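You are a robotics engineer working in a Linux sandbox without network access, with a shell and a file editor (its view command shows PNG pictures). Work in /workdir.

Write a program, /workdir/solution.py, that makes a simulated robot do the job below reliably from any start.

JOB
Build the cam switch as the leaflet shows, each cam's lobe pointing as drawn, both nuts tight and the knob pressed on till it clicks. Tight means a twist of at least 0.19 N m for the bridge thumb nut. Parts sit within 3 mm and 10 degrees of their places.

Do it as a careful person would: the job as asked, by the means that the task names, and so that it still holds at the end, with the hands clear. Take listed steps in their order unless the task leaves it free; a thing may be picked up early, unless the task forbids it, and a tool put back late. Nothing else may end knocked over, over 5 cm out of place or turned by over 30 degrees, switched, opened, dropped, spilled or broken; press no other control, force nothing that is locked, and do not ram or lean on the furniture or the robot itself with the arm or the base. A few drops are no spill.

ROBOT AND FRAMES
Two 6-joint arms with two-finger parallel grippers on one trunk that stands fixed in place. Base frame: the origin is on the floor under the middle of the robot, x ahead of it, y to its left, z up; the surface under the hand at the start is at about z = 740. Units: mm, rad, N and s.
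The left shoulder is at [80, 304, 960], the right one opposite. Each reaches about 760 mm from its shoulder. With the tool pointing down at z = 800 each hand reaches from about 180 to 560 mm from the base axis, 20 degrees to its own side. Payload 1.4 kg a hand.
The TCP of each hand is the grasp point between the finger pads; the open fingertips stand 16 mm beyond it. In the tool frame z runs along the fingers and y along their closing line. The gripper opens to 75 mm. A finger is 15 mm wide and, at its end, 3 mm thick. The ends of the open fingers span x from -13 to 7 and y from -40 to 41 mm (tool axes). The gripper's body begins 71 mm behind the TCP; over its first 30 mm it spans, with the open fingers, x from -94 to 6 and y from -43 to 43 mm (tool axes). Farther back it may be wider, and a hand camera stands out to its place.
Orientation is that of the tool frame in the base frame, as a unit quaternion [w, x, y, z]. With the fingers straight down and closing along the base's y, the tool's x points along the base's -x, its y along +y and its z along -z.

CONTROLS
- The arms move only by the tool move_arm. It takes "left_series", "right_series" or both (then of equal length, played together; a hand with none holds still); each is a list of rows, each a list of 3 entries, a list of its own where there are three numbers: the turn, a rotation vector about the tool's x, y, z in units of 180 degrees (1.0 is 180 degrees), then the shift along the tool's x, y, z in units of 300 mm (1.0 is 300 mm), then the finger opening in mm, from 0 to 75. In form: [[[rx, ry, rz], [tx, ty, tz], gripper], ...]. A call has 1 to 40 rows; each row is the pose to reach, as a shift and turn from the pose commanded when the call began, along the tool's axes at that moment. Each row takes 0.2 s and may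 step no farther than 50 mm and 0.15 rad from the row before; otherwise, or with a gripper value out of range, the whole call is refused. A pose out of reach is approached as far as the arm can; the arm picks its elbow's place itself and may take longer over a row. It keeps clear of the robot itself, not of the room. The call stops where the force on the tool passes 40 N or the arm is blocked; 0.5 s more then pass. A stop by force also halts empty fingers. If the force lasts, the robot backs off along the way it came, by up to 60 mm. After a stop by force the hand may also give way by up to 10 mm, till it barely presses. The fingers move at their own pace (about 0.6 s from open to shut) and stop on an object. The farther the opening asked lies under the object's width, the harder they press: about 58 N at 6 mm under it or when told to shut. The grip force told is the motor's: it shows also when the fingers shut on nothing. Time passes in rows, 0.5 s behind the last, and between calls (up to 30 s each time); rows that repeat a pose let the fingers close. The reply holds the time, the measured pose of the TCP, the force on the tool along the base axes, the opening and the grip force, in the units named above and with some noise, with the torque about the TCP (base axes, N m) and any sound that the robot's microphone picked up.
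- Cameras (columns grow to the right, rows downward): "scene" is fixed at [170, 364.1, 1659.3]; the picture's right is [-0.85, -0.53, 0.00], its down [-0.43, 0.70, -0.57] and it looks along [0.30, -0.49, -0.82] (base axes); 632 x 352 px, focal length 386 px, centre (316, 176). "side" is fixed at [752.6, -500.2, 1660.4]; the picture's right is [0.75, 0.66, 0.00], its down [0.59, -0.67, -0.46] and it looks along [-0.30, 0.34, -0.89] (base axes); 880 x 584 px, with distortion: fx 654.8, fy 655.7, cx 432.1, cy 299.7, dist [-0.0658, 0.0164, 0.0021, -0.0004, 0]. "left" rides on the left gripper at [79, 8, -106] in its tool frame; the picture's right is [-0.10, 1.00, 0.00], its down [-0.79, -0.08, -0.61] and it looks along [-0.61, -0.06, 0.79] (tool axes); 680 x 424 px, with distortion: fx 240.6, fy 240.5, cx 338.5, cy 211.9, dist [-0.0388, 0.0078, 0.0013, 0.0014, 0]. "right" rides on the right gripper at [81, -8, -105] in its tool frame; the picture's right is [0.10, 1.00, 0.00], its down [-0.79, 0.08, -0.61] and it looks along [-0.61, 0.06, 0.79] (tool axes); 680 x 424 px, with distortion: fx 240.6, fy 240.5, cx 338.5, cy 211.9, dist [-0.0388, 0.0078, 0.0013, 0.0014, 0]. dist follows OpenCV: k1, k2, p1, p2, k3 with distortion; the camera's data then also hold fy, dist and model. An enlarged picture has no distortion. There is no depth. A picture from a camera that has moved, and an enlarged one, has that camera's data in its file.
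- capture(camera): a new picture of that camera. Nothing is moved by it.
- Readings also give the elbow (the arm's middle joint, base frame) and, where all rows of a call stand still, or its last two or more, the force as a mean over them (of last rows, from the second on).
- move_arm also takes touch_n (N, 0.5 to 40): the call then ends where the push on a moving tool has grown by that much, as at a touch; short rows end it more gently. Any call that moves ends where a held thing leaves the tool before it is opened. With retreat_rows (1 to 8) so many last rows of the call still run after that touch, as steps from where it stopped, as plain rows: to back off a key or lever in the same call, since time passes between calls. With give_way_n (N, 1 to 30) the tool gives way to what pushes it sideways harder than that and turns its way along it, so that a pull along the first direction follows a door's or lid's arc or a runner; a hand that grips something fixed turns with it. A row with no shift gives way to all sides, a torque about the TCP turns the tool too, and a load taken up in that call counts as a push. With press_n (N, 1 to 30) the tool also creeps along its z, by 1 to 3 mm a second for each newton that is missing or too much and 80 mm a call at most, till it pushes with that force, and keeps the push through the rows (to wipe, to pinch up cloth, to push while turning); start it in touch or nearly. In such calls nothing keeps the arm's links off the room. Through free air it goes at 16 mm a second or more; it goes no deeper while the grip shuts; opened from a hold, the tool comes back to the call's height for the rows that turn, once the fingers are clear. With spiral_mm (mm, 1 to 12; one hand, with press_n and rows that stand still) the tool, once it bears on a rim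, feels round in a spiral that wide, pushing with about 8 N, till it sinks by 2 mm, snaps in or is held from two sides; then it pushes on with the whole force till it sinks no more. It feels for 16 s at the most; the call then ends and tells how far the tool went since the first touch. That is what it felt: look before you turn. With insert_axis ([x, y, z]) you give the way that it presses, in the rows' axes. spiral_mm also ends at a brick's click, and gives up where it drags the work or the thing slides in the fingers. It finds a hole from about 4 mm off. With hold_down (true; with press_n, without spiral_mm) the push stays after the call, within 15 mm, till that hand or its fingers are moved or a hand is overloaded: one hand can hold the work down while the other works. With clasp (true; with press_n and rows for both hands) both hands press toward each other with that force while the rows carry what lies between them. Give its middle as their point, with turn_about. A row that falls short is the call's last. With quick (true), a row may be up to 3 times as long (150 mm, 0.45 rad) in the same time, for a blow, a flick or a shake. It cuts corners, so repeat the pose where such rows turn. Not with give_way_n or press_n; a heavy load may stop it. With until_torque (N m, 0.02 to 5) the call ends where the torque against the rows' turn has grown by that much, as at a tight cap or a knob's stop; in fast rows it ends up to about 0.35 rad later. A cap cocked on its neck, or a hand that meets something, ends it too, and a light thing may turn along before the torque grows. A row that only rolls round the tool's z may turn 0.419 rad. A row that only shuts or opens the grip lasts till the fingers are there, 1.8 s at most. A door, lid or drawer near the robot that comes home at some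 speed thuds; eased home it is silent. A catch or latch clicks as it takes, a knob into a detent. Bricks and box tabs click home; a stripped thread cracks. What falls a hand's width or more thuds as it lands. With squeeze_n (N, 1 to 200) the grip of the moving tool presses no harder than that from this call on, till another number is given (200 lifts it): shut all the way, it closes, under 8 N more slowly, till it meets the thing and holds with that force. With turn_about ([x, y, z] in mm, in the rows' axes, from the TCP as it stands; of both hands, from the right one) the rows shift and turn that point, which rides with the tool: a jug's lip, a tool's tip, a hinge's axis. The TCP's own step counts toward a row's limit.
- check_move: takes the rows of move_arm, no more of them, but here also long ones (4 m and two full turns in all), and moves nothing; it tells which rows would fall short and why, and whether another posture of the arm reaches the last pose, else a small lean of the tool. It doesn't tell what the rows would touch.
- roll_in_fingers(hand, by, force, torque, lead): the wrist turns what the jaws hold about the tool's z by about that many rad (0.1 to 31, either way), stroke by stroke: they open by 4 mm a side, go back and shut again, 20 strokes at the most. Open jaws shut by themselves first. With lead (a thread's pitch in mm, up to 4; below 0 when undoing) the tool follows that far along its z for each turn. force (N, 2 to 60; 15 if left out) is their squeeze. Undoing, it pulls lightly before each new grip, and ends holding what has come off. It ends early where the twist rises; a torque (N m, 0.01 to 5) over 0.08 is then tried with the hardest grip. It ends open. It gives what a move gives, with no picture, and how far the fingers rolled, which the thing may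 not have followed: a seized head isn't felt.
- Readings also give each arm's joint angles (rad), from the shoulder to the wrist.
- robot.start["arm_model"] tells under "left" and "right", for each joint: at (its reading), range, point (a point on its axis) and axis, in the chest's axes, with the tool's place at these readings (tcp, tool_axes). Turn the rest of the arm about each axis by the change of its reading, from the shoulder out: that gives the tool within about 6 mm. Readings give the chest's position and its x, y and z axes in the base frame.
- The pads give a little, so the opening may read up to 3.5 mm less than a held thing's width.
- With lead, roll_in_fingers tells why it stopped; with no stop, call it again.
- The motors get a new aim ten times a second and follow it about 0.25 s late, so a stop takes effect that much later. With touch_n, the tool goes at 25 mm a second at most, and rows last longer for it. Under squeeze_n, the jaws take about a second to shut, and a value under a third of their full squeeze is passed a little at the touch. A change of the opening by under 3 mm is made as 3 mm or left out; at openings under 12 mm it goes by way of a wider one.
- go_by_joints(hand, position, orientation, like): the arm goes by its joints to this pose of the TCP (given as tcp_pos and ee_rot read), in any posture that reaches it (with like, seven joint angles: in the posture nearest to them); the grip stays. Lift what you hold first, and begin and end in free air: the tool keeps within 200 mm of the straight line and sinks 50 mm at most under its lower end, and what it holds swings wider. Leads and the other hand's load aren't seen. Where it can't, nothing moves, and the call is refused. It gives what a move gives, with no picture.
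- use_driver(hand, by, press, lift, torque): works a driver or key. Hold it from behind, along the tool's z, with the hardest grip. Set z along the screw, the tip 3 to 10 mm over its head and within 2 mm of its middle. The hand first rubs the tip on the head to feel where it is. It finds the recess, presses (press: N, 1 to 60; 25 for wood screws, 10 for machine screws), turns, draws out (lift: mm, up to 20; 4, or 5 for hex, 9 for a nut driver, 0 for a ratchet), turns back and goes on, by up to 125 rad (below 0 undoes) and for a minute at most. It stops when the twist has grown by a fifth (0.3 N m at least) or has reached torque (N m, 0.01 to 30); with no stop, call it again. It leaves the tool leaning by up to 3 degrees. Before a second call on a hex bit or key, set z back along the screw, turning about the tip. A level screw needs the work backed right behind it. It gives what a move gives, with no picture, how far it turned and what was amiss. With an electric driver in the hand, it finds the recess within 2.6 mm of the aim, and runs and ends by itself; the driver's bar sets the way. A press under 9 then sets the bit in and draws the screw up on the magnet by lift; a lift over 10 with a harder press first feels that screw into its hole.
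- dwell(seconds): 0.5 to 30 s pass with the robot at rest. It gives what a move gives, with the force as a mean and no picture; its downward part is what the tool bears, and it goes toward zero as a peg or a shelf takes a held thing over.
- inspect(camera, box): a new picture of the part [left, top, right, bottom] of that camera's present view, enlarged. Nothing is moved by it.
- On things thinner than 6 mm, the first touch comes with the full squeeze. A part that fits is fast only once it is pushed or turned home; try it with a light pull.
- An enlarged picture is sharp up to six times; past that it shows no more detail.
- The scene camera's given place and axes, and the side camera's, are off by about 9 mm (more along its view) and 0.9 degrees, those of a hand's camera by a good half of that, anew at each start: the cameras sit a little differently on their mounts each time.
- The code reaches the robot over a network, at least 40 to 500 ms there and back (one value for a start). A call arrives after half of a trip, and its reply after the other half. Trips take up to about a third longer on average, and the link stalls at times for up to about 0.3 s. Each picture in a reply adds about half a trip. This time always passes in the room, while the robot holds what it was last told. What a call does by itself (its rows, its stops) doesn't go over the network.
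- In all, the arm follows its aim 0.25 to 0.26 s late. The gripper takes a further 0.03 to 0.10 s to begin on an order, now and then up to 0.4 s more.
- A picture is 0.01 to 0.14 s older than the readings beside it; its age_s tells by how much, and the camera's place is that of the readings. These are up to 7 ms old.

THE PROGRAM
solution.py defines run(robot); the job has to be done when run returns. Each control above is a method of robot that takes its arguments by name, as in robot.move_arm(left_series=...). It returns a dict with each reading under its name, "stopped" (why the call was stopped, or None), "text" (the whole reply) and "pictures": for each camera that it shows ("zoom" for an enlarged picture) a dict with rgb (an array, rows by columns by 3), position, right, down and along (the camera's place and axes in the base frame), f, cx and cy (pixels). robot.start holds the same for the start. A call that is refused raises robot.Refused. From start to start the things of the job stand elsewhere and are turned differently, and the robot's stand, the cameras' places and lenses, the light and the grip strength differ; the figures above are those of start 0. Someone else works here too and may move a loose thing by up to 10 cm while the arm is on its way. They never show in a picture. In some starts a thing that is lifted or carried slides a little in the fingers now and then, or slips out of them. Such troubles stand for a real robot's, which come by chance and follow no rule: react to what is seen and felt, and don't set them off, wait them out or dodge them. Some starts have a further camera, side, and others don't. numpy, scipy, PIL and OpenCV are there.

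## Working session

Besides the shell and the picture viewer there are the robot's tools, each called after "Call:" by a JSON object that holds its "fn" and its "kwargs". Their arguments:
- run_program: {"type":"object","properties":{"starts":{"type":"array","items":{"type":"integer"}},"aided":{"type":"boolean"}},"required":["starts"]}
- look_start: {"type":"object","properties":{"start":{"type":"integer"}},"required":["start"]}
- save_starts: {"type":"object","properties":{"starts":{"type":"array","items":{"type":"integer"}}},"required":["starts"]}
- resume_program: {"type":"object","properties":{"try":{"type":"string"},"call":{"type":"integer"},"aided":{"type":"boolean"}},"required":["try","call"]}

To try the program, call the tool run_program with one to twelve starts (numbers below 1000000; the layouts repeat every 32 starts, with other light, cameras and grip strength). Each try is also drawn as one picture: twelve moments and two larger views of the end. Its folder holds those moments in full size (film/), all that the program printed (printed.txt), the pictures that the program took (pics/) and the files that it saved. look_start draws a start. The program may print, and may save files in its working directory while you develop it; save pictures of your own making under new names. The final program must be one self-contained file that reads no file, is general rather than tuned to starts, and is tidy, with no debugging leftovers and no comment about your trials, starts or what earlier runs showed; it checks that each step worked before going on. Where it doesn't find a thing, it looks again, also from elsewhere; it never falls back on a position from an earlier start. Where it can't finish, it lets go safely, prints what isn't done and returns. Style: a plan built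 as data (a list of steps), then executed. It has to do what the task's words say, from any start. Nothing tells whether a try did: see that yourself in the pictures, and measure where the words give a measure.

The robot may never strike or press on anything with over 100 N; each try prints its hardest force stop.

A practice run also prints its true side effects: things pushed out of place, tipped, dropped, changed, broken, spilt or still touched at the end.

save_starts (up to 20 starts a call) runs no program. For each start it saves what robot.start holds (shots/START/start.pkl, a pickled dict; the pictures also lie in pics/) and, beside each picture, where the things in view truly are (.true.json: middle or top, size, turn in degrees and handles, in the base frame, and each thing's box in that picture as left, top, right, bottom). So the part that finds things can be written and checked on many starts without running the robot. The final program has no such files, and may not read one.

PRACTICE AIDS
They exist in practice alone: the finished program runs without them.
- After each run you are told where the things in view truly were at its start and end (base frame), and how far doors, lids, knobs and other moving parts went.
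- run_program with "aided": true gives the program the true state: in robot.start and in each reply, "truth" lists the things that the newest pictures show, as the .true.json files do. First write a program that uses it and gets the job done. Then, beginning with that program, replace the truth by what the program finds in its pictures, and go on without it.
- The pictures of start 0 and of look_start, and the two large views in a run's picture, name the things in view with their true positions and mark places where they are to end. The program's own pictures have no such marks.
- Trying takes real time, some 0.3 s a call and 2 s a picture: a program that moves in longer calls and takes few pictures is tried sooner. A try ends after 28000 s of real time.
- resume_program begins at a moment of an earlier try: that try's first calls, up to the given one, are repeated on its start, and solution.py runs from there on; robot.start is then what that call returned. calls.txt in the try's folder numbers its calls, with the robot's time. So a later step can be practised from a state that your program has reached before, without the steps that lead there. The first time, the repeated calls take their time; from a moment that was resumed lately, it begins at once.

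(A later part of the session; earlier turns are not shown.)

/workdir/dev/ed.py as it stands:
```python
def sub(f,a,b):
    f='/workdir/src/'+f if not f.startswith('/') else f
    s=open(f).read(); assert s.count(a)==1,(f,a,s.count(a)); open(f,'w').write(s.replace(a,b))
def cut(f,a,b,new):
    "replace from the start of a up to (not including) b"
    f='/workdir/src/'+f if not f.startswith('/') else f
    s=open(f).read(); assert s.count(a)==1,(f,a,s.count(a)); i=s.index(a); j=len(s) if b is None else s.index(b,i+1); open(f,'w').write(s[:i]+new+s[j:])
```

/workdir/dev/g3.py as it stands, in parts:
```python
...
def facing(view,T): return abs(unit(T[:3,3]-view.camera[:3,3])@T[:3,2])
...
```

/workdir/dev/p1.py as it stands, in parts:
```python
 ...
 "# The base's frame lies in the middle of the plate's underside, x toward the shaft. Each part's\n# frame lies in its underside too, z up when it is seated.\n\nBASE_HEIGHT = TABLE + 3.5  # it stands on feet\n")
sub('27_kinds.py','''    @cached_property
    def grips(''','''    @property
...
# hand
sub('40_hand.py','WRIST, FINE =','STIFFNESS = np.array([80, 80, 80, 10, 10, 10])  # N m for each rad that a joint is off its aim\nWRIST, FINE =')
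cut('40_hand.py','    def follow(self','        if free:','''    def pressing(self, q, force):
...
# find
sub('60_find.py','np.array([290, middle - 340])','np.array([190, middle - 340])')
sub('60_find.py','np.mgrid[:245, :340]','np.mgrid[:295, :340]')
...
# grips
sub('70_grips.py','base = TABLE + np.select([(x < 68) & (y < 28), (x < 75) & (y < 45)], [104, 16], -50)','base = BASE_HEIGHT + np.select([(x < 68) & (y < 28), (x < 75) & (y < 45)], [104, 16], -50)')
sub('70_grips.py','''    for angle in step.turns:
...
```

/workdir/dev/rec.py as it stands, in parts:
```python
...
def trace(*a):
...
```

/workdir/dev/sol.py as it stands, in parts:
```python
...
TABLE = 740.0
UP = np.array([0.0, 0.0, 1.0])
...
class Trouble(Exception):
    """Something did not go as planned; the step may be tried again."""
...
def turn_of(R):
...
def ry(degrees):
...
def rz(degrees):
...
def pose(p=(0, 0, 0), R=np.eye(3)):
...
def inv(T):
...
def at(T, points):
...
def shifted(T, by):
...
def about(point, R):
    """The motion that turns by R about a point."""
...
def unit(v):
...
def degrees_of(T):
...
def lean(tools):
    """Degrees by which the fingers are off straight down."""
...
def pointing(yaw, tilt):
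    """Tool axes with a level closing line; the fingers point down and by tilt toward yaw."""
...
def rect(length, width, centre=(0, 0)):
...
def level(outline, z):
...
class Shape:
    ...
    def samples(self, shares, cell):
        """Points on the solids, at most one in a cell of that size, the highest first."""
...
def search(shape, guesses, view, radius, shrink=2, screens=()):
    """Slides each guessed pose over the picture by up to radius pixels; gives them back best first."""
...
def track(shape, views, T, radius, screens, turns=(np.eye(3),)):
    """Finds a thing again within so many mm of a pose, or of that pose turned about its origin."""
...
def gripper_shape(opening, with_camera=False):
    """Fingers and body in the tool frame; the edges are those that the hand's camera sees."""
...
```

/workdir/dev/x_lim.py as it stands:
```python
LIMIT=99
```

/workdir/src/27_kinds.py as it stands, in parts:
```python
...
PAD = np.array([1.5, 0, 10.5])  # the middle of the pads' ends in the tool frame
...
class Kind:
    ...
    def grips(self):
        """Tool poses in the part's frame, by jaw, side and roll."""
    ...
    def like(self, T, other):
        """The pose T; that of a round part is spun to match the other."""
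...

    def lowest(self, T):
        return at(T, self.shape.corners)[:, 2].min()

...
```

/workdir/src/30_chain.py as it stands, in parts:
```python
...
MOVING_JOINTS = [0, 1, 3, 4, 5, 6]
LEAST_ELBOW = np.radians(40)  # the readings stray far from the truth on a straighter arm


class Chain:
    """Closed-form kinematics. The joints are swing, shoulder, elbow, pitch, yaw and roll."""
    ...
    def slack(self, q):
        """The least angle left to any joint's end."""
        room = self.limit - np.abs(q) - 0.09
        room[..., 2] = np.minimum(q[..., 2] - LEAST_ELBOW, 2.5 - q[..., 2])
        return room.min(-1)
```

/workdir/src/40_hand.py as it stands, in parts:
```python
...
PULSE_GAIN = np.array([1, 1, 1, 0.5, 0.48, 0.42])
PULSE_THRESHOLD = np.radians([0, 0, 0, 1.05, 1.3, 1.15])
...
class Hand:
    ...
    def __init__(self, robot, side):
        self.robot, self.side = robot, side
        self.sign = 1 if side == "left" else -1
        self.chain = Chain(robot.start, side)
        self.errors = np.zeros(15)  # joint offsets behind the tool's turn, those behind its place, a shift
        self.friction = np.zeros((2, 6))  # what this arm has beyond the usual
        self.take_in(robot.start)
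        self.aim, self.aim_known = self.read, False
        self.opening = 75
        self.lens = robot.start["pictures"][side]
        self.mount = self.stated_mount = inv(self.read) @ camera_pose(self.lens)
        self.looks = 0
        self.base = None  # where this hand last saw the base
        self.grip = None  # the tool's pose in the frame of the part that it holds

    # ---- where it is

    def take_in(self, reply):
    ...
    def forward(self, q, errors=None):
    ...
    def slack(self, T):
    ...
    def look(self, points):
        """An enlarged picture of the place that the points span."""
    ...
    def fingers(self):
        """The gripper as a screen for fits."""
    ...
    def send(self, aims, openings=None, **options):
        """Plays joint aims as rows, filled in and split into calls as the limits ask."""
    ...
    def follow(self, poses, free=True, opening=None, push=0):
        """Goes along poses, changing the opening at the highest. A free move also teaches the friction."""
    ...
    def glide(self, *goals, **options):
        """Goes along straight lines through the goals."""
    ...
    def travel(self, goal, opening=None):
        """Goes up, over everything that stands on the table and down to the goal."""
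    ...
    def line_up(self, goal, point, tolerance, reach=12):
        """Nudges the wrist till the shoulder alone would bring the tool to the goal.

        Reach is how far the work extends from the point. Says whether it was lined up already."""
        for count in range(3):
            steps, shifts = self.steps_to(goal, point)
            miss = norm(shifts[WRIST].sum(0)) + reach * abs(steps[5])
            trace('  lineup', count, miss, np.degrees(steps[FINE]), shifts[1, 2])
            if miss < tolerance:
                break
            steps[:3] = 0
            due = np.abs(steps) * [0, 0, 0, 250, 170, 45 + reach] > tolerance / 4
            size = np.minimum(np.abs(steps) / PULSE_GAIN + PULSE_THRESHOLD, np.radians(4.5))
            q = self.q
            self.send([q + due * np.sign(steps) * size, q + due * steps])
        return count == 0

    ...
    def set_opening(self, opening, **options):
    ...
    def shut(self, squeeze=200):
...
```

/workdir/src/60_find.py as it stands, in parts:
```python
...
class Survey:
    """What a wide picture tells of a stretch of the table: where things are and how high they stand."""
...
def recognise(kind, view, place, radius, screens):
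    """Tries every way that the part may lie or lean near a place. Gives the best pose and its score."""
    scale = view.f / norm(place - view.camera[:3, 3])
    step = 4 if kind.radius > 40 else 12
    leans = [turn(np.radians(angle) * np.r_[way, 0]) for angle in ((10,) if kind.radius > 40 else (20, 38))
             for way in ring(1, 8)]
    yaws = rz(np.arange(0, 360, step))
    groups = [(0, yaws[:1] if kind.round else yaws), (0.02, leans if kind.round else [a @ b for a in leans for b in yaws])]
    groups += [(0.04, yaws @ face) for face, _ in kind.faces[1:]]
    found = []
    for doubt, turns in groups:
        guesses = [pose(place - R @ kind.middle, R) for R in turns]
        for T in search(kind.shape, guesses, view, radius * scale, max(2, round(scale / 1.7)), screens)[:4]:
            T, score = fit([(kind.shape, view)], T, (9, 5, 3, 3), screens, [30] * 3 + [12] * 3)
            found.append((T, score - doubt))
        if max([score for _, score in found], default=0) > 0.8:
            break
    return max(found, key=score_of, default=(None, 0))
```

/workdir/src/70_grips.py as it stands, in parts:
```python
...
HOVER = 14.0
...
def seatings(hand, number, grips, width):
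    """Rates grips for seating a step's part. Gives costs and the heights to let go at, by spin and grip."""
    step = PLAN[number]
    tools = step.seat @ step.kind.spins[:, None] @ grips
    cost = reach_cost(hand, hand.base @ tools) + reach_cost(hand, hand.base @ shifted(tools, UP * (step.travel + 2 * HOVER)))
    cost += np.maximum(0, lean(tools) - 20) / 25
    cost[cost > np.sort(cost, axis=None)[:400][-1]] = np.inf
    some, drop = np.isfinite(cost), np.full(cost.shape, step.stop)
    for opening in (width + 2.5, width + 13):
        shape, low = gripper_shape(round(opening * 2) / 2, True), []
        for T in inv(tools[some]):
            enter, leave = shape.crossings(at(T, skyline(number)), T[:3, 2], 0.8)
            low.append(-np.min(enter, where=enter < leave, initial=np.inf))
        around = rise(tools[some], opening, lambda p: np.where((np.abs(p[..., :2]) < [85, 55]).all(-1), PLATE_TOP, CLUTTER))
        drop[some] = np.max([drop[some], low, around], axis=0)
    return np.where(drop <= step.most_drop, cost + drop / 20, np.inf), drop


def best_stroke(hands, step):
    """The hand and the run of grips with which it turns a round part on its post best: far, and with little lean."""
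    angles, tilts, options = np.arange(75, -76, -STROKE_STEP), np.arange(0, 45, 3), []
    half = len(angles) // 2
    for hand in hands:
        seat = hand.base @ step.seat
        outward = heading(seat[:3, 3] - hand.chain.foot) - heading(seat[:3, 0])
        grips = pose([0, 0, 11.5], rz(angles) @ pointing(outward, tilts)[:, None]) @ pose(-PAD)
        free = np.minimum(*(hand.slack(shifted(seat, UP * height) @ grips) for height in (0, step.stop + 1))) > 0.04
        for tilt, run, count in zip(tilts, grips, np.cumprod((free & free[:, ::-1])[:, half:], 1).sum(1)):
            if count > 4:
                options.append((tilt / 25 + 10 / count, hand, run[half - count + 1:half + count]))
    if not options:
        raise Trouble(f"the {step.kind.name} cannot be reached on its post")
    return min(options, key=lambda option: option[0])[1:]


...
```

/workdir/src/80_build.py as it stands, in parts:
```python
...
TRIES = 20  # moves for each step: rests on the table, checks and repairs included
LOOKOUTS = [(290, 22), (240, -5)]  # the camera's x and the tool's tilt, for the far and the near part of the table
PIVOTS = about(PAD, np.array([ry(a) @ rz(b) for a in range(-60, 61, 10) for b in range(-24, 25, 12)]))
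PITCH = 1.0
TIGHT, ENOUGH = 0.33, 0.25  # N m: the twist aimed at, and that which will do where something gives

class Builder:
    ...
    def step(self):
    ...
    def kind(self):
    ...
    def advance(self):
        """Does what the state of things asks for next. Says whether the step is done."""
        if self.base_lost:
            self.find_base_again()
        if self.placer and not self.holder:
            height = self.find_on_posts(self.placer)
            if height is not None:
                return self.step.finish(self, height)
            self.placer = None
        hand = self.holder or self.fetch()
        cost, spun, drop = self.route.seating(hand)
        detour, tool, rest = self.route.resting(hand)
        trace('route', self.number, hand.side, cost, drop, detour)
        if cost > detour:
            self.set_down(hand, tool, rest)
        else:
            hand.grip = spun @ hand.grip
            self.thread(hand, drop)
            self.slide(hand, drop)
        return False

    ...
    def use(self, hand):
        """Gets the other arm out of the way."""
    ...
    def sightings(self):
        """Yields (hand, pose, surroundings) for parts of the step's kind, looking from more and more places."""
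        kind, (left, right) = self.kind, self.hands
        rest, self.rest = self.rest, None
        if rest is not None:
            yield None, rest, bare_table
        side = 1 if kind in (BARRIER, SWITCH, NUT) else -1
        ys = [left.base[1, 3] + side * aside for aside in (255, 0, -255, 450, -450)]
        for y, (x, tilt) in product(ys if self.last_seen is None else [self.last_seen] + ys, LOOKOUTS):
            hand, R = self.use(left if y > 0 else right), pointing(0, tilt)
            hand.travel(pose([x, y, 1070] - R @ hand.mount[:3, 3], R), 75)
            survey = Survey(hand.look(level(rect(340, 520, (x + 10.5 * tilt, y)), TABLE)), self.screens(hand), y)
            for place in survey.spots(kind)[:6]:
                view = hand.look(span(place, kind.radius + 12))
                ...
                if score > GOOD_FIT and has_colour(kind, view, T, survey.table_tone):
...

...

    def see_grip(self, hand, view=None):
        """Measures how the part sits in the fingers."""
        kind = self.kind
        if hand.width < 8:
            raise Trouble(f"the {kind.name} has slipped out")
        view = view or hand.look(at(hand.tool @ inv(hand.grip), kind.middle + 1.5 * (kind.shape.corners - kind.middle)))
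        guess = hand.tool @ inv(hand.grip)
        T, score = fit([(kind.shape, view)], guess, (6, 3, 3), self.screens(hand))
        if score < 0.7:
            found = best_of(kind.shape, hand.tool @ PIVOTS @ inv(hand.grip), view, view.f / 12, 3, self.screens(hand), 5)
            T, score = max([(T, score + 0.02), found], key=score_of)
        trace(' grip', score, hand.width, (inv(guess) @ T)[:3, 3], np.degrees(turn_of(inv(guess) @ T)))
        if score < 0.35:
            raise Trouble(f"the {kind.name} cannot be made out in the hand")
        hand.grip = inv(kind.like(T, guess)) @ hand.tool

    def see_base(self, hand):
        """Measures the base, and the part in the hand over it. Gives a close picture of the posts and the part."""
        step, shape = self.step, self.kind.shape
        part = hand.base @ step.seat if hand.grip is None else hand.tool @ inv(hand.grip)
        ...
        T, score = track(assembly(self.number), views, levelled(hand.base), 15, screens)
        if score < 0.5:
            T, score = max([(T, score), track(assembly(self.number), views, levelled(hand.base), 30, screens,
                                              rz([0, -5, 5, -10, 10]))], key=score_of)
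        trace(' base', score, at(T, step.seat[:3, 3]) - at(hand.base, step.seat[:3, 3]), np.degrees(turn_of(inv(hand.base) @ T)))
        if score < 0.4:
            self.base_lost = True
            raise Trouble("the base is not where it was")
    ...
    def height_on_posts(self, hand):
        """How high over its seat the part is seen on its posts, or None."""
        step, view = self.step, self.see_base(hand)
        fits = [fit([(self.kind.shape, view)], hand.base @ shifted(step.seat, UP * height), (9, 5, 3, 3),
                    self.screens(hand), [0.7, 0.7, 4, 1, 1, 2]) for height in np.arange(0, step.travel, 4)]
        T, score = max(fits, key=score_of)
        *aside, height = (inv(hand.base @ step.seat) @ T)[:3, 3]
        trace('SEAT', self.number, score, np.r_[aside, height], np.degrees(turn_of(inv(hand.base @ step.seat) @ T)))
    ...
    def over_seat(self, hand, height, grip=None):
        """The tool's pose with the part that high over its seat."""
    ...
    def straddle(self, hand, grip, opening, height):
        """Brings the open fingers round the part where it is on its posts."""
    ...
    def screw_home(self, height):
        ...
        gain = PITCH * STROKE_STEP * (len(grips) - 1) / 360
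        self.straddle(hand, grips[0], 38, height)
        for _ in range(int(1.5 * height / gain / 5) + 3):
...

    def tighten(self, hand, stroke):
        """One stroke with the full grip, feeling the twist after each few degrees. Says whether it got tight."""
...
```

```bash
cd /workdir/dev; cat > p2.py <<'E'
from ed import *
# keep-out
sub('30_chain.py','''straighter arm
''','''straighter arm
PLATFORM = np.array([184, 866])  # the robot's own platform lies behind this x and under this z
HAND_OUTLINE = gripper_shape(50, True).samples(3, 40)
''')
sub('30_chain.py','''        """The least angle left to any joint's end."""
        room = self.limit - np.abs(q) - 0.09
        room[..., 2] = np.minimum(q[..., 2] - LEAST_ELBOW, 2.5 - q[..., 2])
        return room.min(-1)''','''        """The least angle left to any joint's end; 100 mm left to the platform count as 1 rad."""
        room = self.limit - np.abs(q) - 0.09
        room[..., 2] = np.minimum(q[..., 2] - LEAST_ELBOW, 2.5 - q[..., 2])
        T = self.forward(q)[..., [0, 2], :]
        clear = (T[..., :3] @ HAND_OUTLINE.T + (T[..., 3] - PLATFORM)[..., None]).max(-2).min(-1)
        return np.minimum(room.min(-1), clear / 100)''')
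# adaptive pulses
sub('40_hand.py','''        self.take_in(robot.start)
''','''        self.thresholds = np.tile(PULSE_THRESHOLD, (2, 1))  # upward and downward
        self.take_in(robot.start)
''')
sub('40_hand.py','''            size = np.minimum(np.abs(steps) / PULSE_GAIN + PULSE_THRESHOLD, np.radians(4.5))
            q = self.q
            self.send([q + due * np.sign(steps) * size, q + due * steps])
''','''            ways, q = due * np.array([steps > 0, steps < 0]), self.q
            size = np.minimum(np.abs(steps) / PULSE_GAIN + (ways * self.thresholds).sum(0), np.radians(4.5))
            self.send([q + due * np.sign(steps) * size, q + due * steps])
            short = np.clip(np.sign(steps) * (q + steps - self.q) / PULSE_GAIN, -0.008, 0.008)
            self.thresholds = np.clip(self.thresholds + 0.4 * ways * short, *np.radians([0.4, 2.6]))
''')
sub('40_hand.py','''in the frame of the part that it holds
''','''in the frame of the part that it holds
        self.grip_seen = False
''')
# edge-on views
sub('27_kinds.py','''    def lowest(self, T):''','''    def facing(self, view, T):
        """How squarely it shows its flat side, from 0 to 1."""
        return 1 if self.round else abs(unit(T[:3, 3] - view.camera[:3, 3]) @ T[:3, 2])

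    def fit(self, view, guess, *details):
        """Fits it to a picture. Seen edge on, it has few edges and these fit anywhere, so they count less."""
        T, score = fit([(self.shape, view)], guess, *details)
        return T, score * min(1, 0.55 + 1.5 * self.facing(view, T))

    def lowest(self, T):''')
sub('60_find.py','''fit([(kind.shape, view)], T, (9, 5, 3, 3), screens, [30] * 3 + [12] * 3)''','''kind.fit(view, T, (9, 5, 3, 3), screens, [30] * 3 + [12] * 3)''')
sub('70_grips.py','''    cost += np.maximum(0, lean(tools) - 20) / 25
    cost[cost > np.sort(cost, axis=None)[:400]''','''    edge_on = np.degrees(np.arccos(-tools[..., 2, :3] @ unit(PAD - hand.mount[:3, 3])))
    cost += np.maximum(0, lean(tools) - 20) / 25 + np.maximum(0, edge_on - 60) / 8
    cost[cost > np.sort(cost, axis=None)[:400]''')
sub('70_grips.py','''        for tilt, run, count in zip(''','''        free[:, half] &= hand.slack(shifted(seat, UP * (step.travel + HOVER)) @ grips[:, half]) > 0
        for tilt, run, count in zip(''')
f='80_build.py'
sub(f,'''LOOKOUTS = [(290, 22), (240, -5)]  # the camera's x and the tool's tilt, for the far and the near part of the table
PIVOTS = about(PAD, np.array([ry(a) @ rz(b) for a in range(-60, 61, 10) for b in range(-24, 25, 12)]))''',
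'''LOOKOUTS = [(290, 22, 520), (215, 0, 320)]  # the camera's x, the tool's tilt and the x of what it overlooks
PIVOTS = about(PAD, np.array([ry(a) @ rz(b) for a in range(-40, 41, 10) for b in range(-24, 25, 12)]))''')
sub(f,"        if cost > detour:\n","        if cost > detour or not hand.grip_seen:\n")
cut(f,"        for y, (x, tilt) in product(","            for place in survey.spots",'''        for y, (x, tilt, middle) in product(ys if self.last_seen is None else [self.last_seen] + ys, LOOKOUTS):
            hand, R = left if y > 0 else right, pointing(0, tilt)
            stands = pose([x, y, 1070] - R @ hand.mount[:3, 3] - np.outer(np.arange(0, 120, 20), UP), R)
            stands = stands[hand.slack(stands) > 0.03]
            if not len(stands):
                continue
            self.use(hand).travel(stands[0], 75)
            survey = Survey(hand.look(level(rect(340, 520, (middle, y)), TABLE)), self.screens(hand), y)
''')
cut(f,"    def see_grip(","    def see_base(",'''    def see_grip(self, hand, view=None):
        """Measures how the part sits in the fingers."""
        kind, hand.grip_seen = self.kind, False
        if hand.width < 8:
            raise Trouble(f"the {kind.name} has slipped out")
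        view = view or hand.look(at(hand.tool @ inv(hand.grip), kind.middle + 1.5 * (kind.shape.corners - kind.middle)))
        guess, screens = hand.tool @ inv(hand.grip), self.screens(hand)
        fits = [kind.fit(view, guess, (6, 3, 3), screens)]
        if fits[0][1] < 0.7:
            guesses = [T for T in hand.tool @ PIVOTS @ inv(hand.grip) if kind.facing(view, T) > 0.25]
            fits += [kind.fit(view, T, (12, 6, 3, 3), screens) for T in search(kind.shape, guesses, view, view.f / 12, 3, screens)[:5]]
        T, score = max(fits, key=lambda found: found[1] + 0.03 * (found is fits[0])
                       - 0.002 * degrees_of(inv(guess) @ kind.like(found[0], guess)))
        trace(' grip', score, hand.width, (inv(guess) @ T)[:3, 3], np.degrees(turn_of(inv(guess) @ T)))
        if score < 0.45:
            raise Trouble(f"the {kind.name} cannot be made out in the hand")
        hand.grip, hand.grip_seen = inv(kind.like(T, guess)) @ hand.tool, True

''')
sub(f,"        if score < 0.5:\n            T, score = max([(T, score), track(assembly","        if score < 0.58:\n            T, score = max([(T, score), track(assembly")
sub(f,"        if score < 0.4:\n            self.base_lost","        if score < 0.53:\n            self.base_lost")
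cut(f,"        fits = [fit([(self.kind.shape, view)], hand.base @ shifted(step.seat","        T, score = max(fits, key=score_of)\n        *aside",
'''        guesses = [hand.base @ shifted(step.seat, UP * height) for height in np.arange(0, step.travel, 4)]
        guesses += search(step.kind.shape, guesses, view, view.f / 40, 3, self.screens(hand))[:2]
        fits = [fit([(step.kind.shape, view)], T, (9, 5, 3, 3), self.screens(hand), [0.7, 0.7, 4, 1, 1, 2]) for T in guesses]
''')
cut(f,"        self.straddle(hand, grips[0], 38, height)","    def tighten",'''        middle = len(grips) // 2
        self.straddle(hand, grips[middle], 38, height)
        hand.follow(self.over_seat(hand, height, grips[middle::-1]))
        for _ in range(int(1.5 * height / gain / 5) + 3):
            needed, low = int((max(height, 0) + 0.2) / gain) + 1, height
            for count in range(min(needed, 5)):
                stroke = self.over_seat(hand, max(0, height - count * gain), grips)
                hand.shut(20)
                hand.follow(stroke, free=False, push=4)
                trace('stroke', hand.width, hand.twist)
                hand.set_opening(38)
                hand.follow(stroke[::-1])
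            tight = needed <= 5 and self.tighten(hand, self.over_seat(hand, 0, grips))
            height = self.height_on_posts(hand)
            if height is None or tight:
                break
        hand.follow(self.over_seat(hand, low, grips[:middle + 1]))
        hand.glide(shifted(hand.tool, UP * 2 * HOVER))
        return tight and height is not None and height < 1.5

''')
E
python3 p2.py && cd .. && dev/build.sh dev/rec.py dev/x_main.py dev/x_lim.py && cat dev/e3.py && grep -n "def screw_home" -A28 src/80_build.py
```

```text
# offline plan feasibility for all layouts, with true poses and a flat floor
from lg import *
import time,json
class R0:
    def __init__(s,st): s.start=st
K={'nut':NUT,'lever':SWITCH,'red':RED_CAM,'yellow':YELLOW_CAM,'blue':BLUE_CAM,'white':WHITE_CAM,'switch bridge':BRIDGE,'barrier':BARRIER}
def truth(n):
    out={}
    for f in glob.glob(f'../shots/{n}/**/*.true.json',recursive=True):
        j=json.load(open(f))
        for t in (j['things'] if isinstance(j,dict) else j): out[(t['name'],tuple(t['centre']))]=t
    return list(out.values())
if __name__=='__main__':
  for n in map(int,sys.argv[1:]):
    st=pickle.load(open(f'../shots/{n}/start.pkl','rb')); hands=[Hand(R0(st),s) for s in('left','right')]; tr=truth(n)
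    b=[t for t in tr if t['name']=='cam switch base'][0]
    for h in hands: h.base=pose([*b['centre'][:2],TABLE],rz(b['yaw']))
    t0=time.time(); out=[]
    for i,s in enumerate(PLAN):
        if i in(3,4,6,7): continue
        r=Route(hands,i); o=[]
        seat=[min(seatings(h,i,g,w)[0].min() for g,(w,) in zip(s.kind.grips,s.kind.jaw_data[0])) for h in hands]
        for t in tr:
            k=[f for a,f in K.items() if a in t['name']]
            if k and k[0] is s.kind and i not in (9,10,14):
                T=s.kind.lying(np.array([*t['centre'][:2],748.]),rz(t['yaw']))
                c=[r.grasp(h,T,bare_table)[0] for h in hands]; o.append('LR'[int(np.argmin(c))]+f'{min(c):.1f}')
        out.append(f"{i}{s.kind.name[:2]}({seat[0]:.1f},{seat[1]:.1f}) "+' '.join(o))
    print(n,round(time.time()-t0),'|'.join(out),flush=True); rest_costs.cache_clear()
334:    def screw_home(self, height):
335-        """Runs the nut down with a light grip, stroke by stroke, and then tightens it."""
336-        hand, grips = best_stroke(self.hands, self.step)
337-        gain = PITCH * STROKE_STEP * (len(grips) - 1) / 360
338-        middle = len(grips) // 2
339-        self.straddle(hand, grips[middle], 38, height)
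340-        hand.follow(self.over_seat(hand, height, grips[middle::-1]))
341-        for _ in range(int(1.5 * height / gain / 5) + 3):
342-            needed, low = int((max(height, 0) + 0.2) / gain) + 1, height
343-            for count in range(min(needed, 5)):
344-                stroke = self.over_seat(hand, max(0, height - count * gain), grips)
345-                hand.shut(20)
346-                hand.follow(stroke, free=False, push=4)
347-                trace('stroke', hand.width, hand.twist)
348-                hand.set_opening(38)
349-                hand.follow(stroke[::-1])
350-            tight = needed <= 5 and self.tighten(hand, self.over_seat(hand, 0, grips))
351-            height = self.height_on_posts(hand)
352-            if height is None or tight:
353-                break
354-        hand.follow(self.over_seat(hand, low, grips[:middle + 1]))
355-        hand.glide(shifted(hand.tool, UP * 2 * HOVER))
356-        return tight and height is not None and height < 1.5
357-
358-    def tighten(self, hand, stroke):
359-        """One stroke with the full grip, feeling the twist after each few degrees. Says whether it got tight."""
360-        hand.shut()
361-        twists = []
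362-        for tool in stroke[1:]:
```

```bash
cd /workdir/dev; python3 - <<'E'
from ed import *
sub('80_build.py','TIGHT, ENOUGH = 0.33, 0.25','TIGHT, ENOUGH = 0.36, 0.28')
E
cd ..; dev/build.sh dev/rec.py dev/x_main.py dev/x_lim.py; cd dev; timeout 550 python3 e3.py 0 10 12 13 17 20 | cut -c1-420
```

```text
0 20 0ba(4.7,0.2) L3.6 L3.7 L3.9 L4.0|1sw(4.0,0.1) L3.2 L8.7 L2.1 R1.7|2re(5.1,0.0) R0.0|5ye(4.5,0.0) R0.0|8bl(3.8,0.0) R0.1|9ba(3.2,0.0) |10sw(2.4,0.0) |11wh(3.7,0.0) R0.0|12br(2.9,0.0) R1.6|13th(1.5,0.3) L1.6 L1.7|14th(4.2,0.3) |15kn(2.9,0.1) 
10 16 0ba(0.2,4.7) L0.7 L0.7 L0.7 L1.0|1sw(0.1,3.5) L0.1 L0.1 L0.1 L0.3|2re(0.2,4.0) L1.0|5ye(0.1,3.2) R2.1|8bl(0.0,2.8) R2.1|9ba(0.0,2.1) |10sw(0.0,1.8) |11wh(0.1,2.6) R2.6|12br(0.0,4.4) R2.7|13th(0.3,2.4) L0.3 L0.5|14th(0.9,2.1) |15kn(0.1,1.9) 
12 19 0ba(0.1,2.1) L0.6 L0.6 L0.6 L0.6|1sw(0.1,1.9) L0.1 L2.7 L0.8 L0.1|2re(0.0,1.4) R1.5|5ye(0.0,0.8) R2.0|8bl(0.0,0.7) R0.8|9ba(0.0,1.8) |10sw(0.0,1.1) |11wh(0.0,0.8) R2.4|12br(0.0,0.5) R2.2|13th(0.3,3.1) L0.3 L1.3|14th(0.3,0.4) |15kn(0.1,0.8) 
13 13 0ba(0.1,2.6) L0.6 L0.6 L0.6 L0.6|1sw(0.1,3.0) L0.1 L8.8 L0.1 L0.1|2re(0.4,2.3) L2.4|5ye(0.0,1.9) R2.0|8bl(0.0,1.1) R1.3|9ba(0.0,2.6) |10sw(0.0,2.0) |11wh(0.0,1.9) R2.0|12br(0.0,1.0) R6.2|13th(0.3,3.6) L0.7 L1.0|14th(0.3,0.5) |15kn(0.1,1.1) 
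17 19 0ba(4.8,2.1) L5.8 L5.8 L5.8 L5.8|1sw(2.1,2.0) L4.5 L4.6 L4.2 L4.2|2re(2.2,1.6) R3.7|5ye(1.4,1.0) R1.3|8bl(1.3,0.8) R1.1|9ba(0.4,1.8) |10sw(0.2,1.6) |11wh(0.9,1.0) R2.0|12br(0.6,0.7) R9.4|13th(0.5,3.1) L0.5 L0.9|14th(0.5,0.5) |15kn(0.2,0.9) 
20 19 0ba(0.8,0.3) L1.3 L1.3 L1.3 L1.3|1sw(0.5,0.3) L2.3 L0.5 L0.5 L0.5|2re(1.9,0.0) R0.2|5ye(1.2,0.0) R0.0|8bl(0.7,0.0) R0.7|9ba(0.3,0.1) |10sw(0.2,0.0) |11wh(1.2,0.0) R0.8|12br(0.2,0.0) R8.1|13th(0.3,0.5) L2.4 L1.4|14th(1.6,0.3) |15kn(0.5,0.1) 
```

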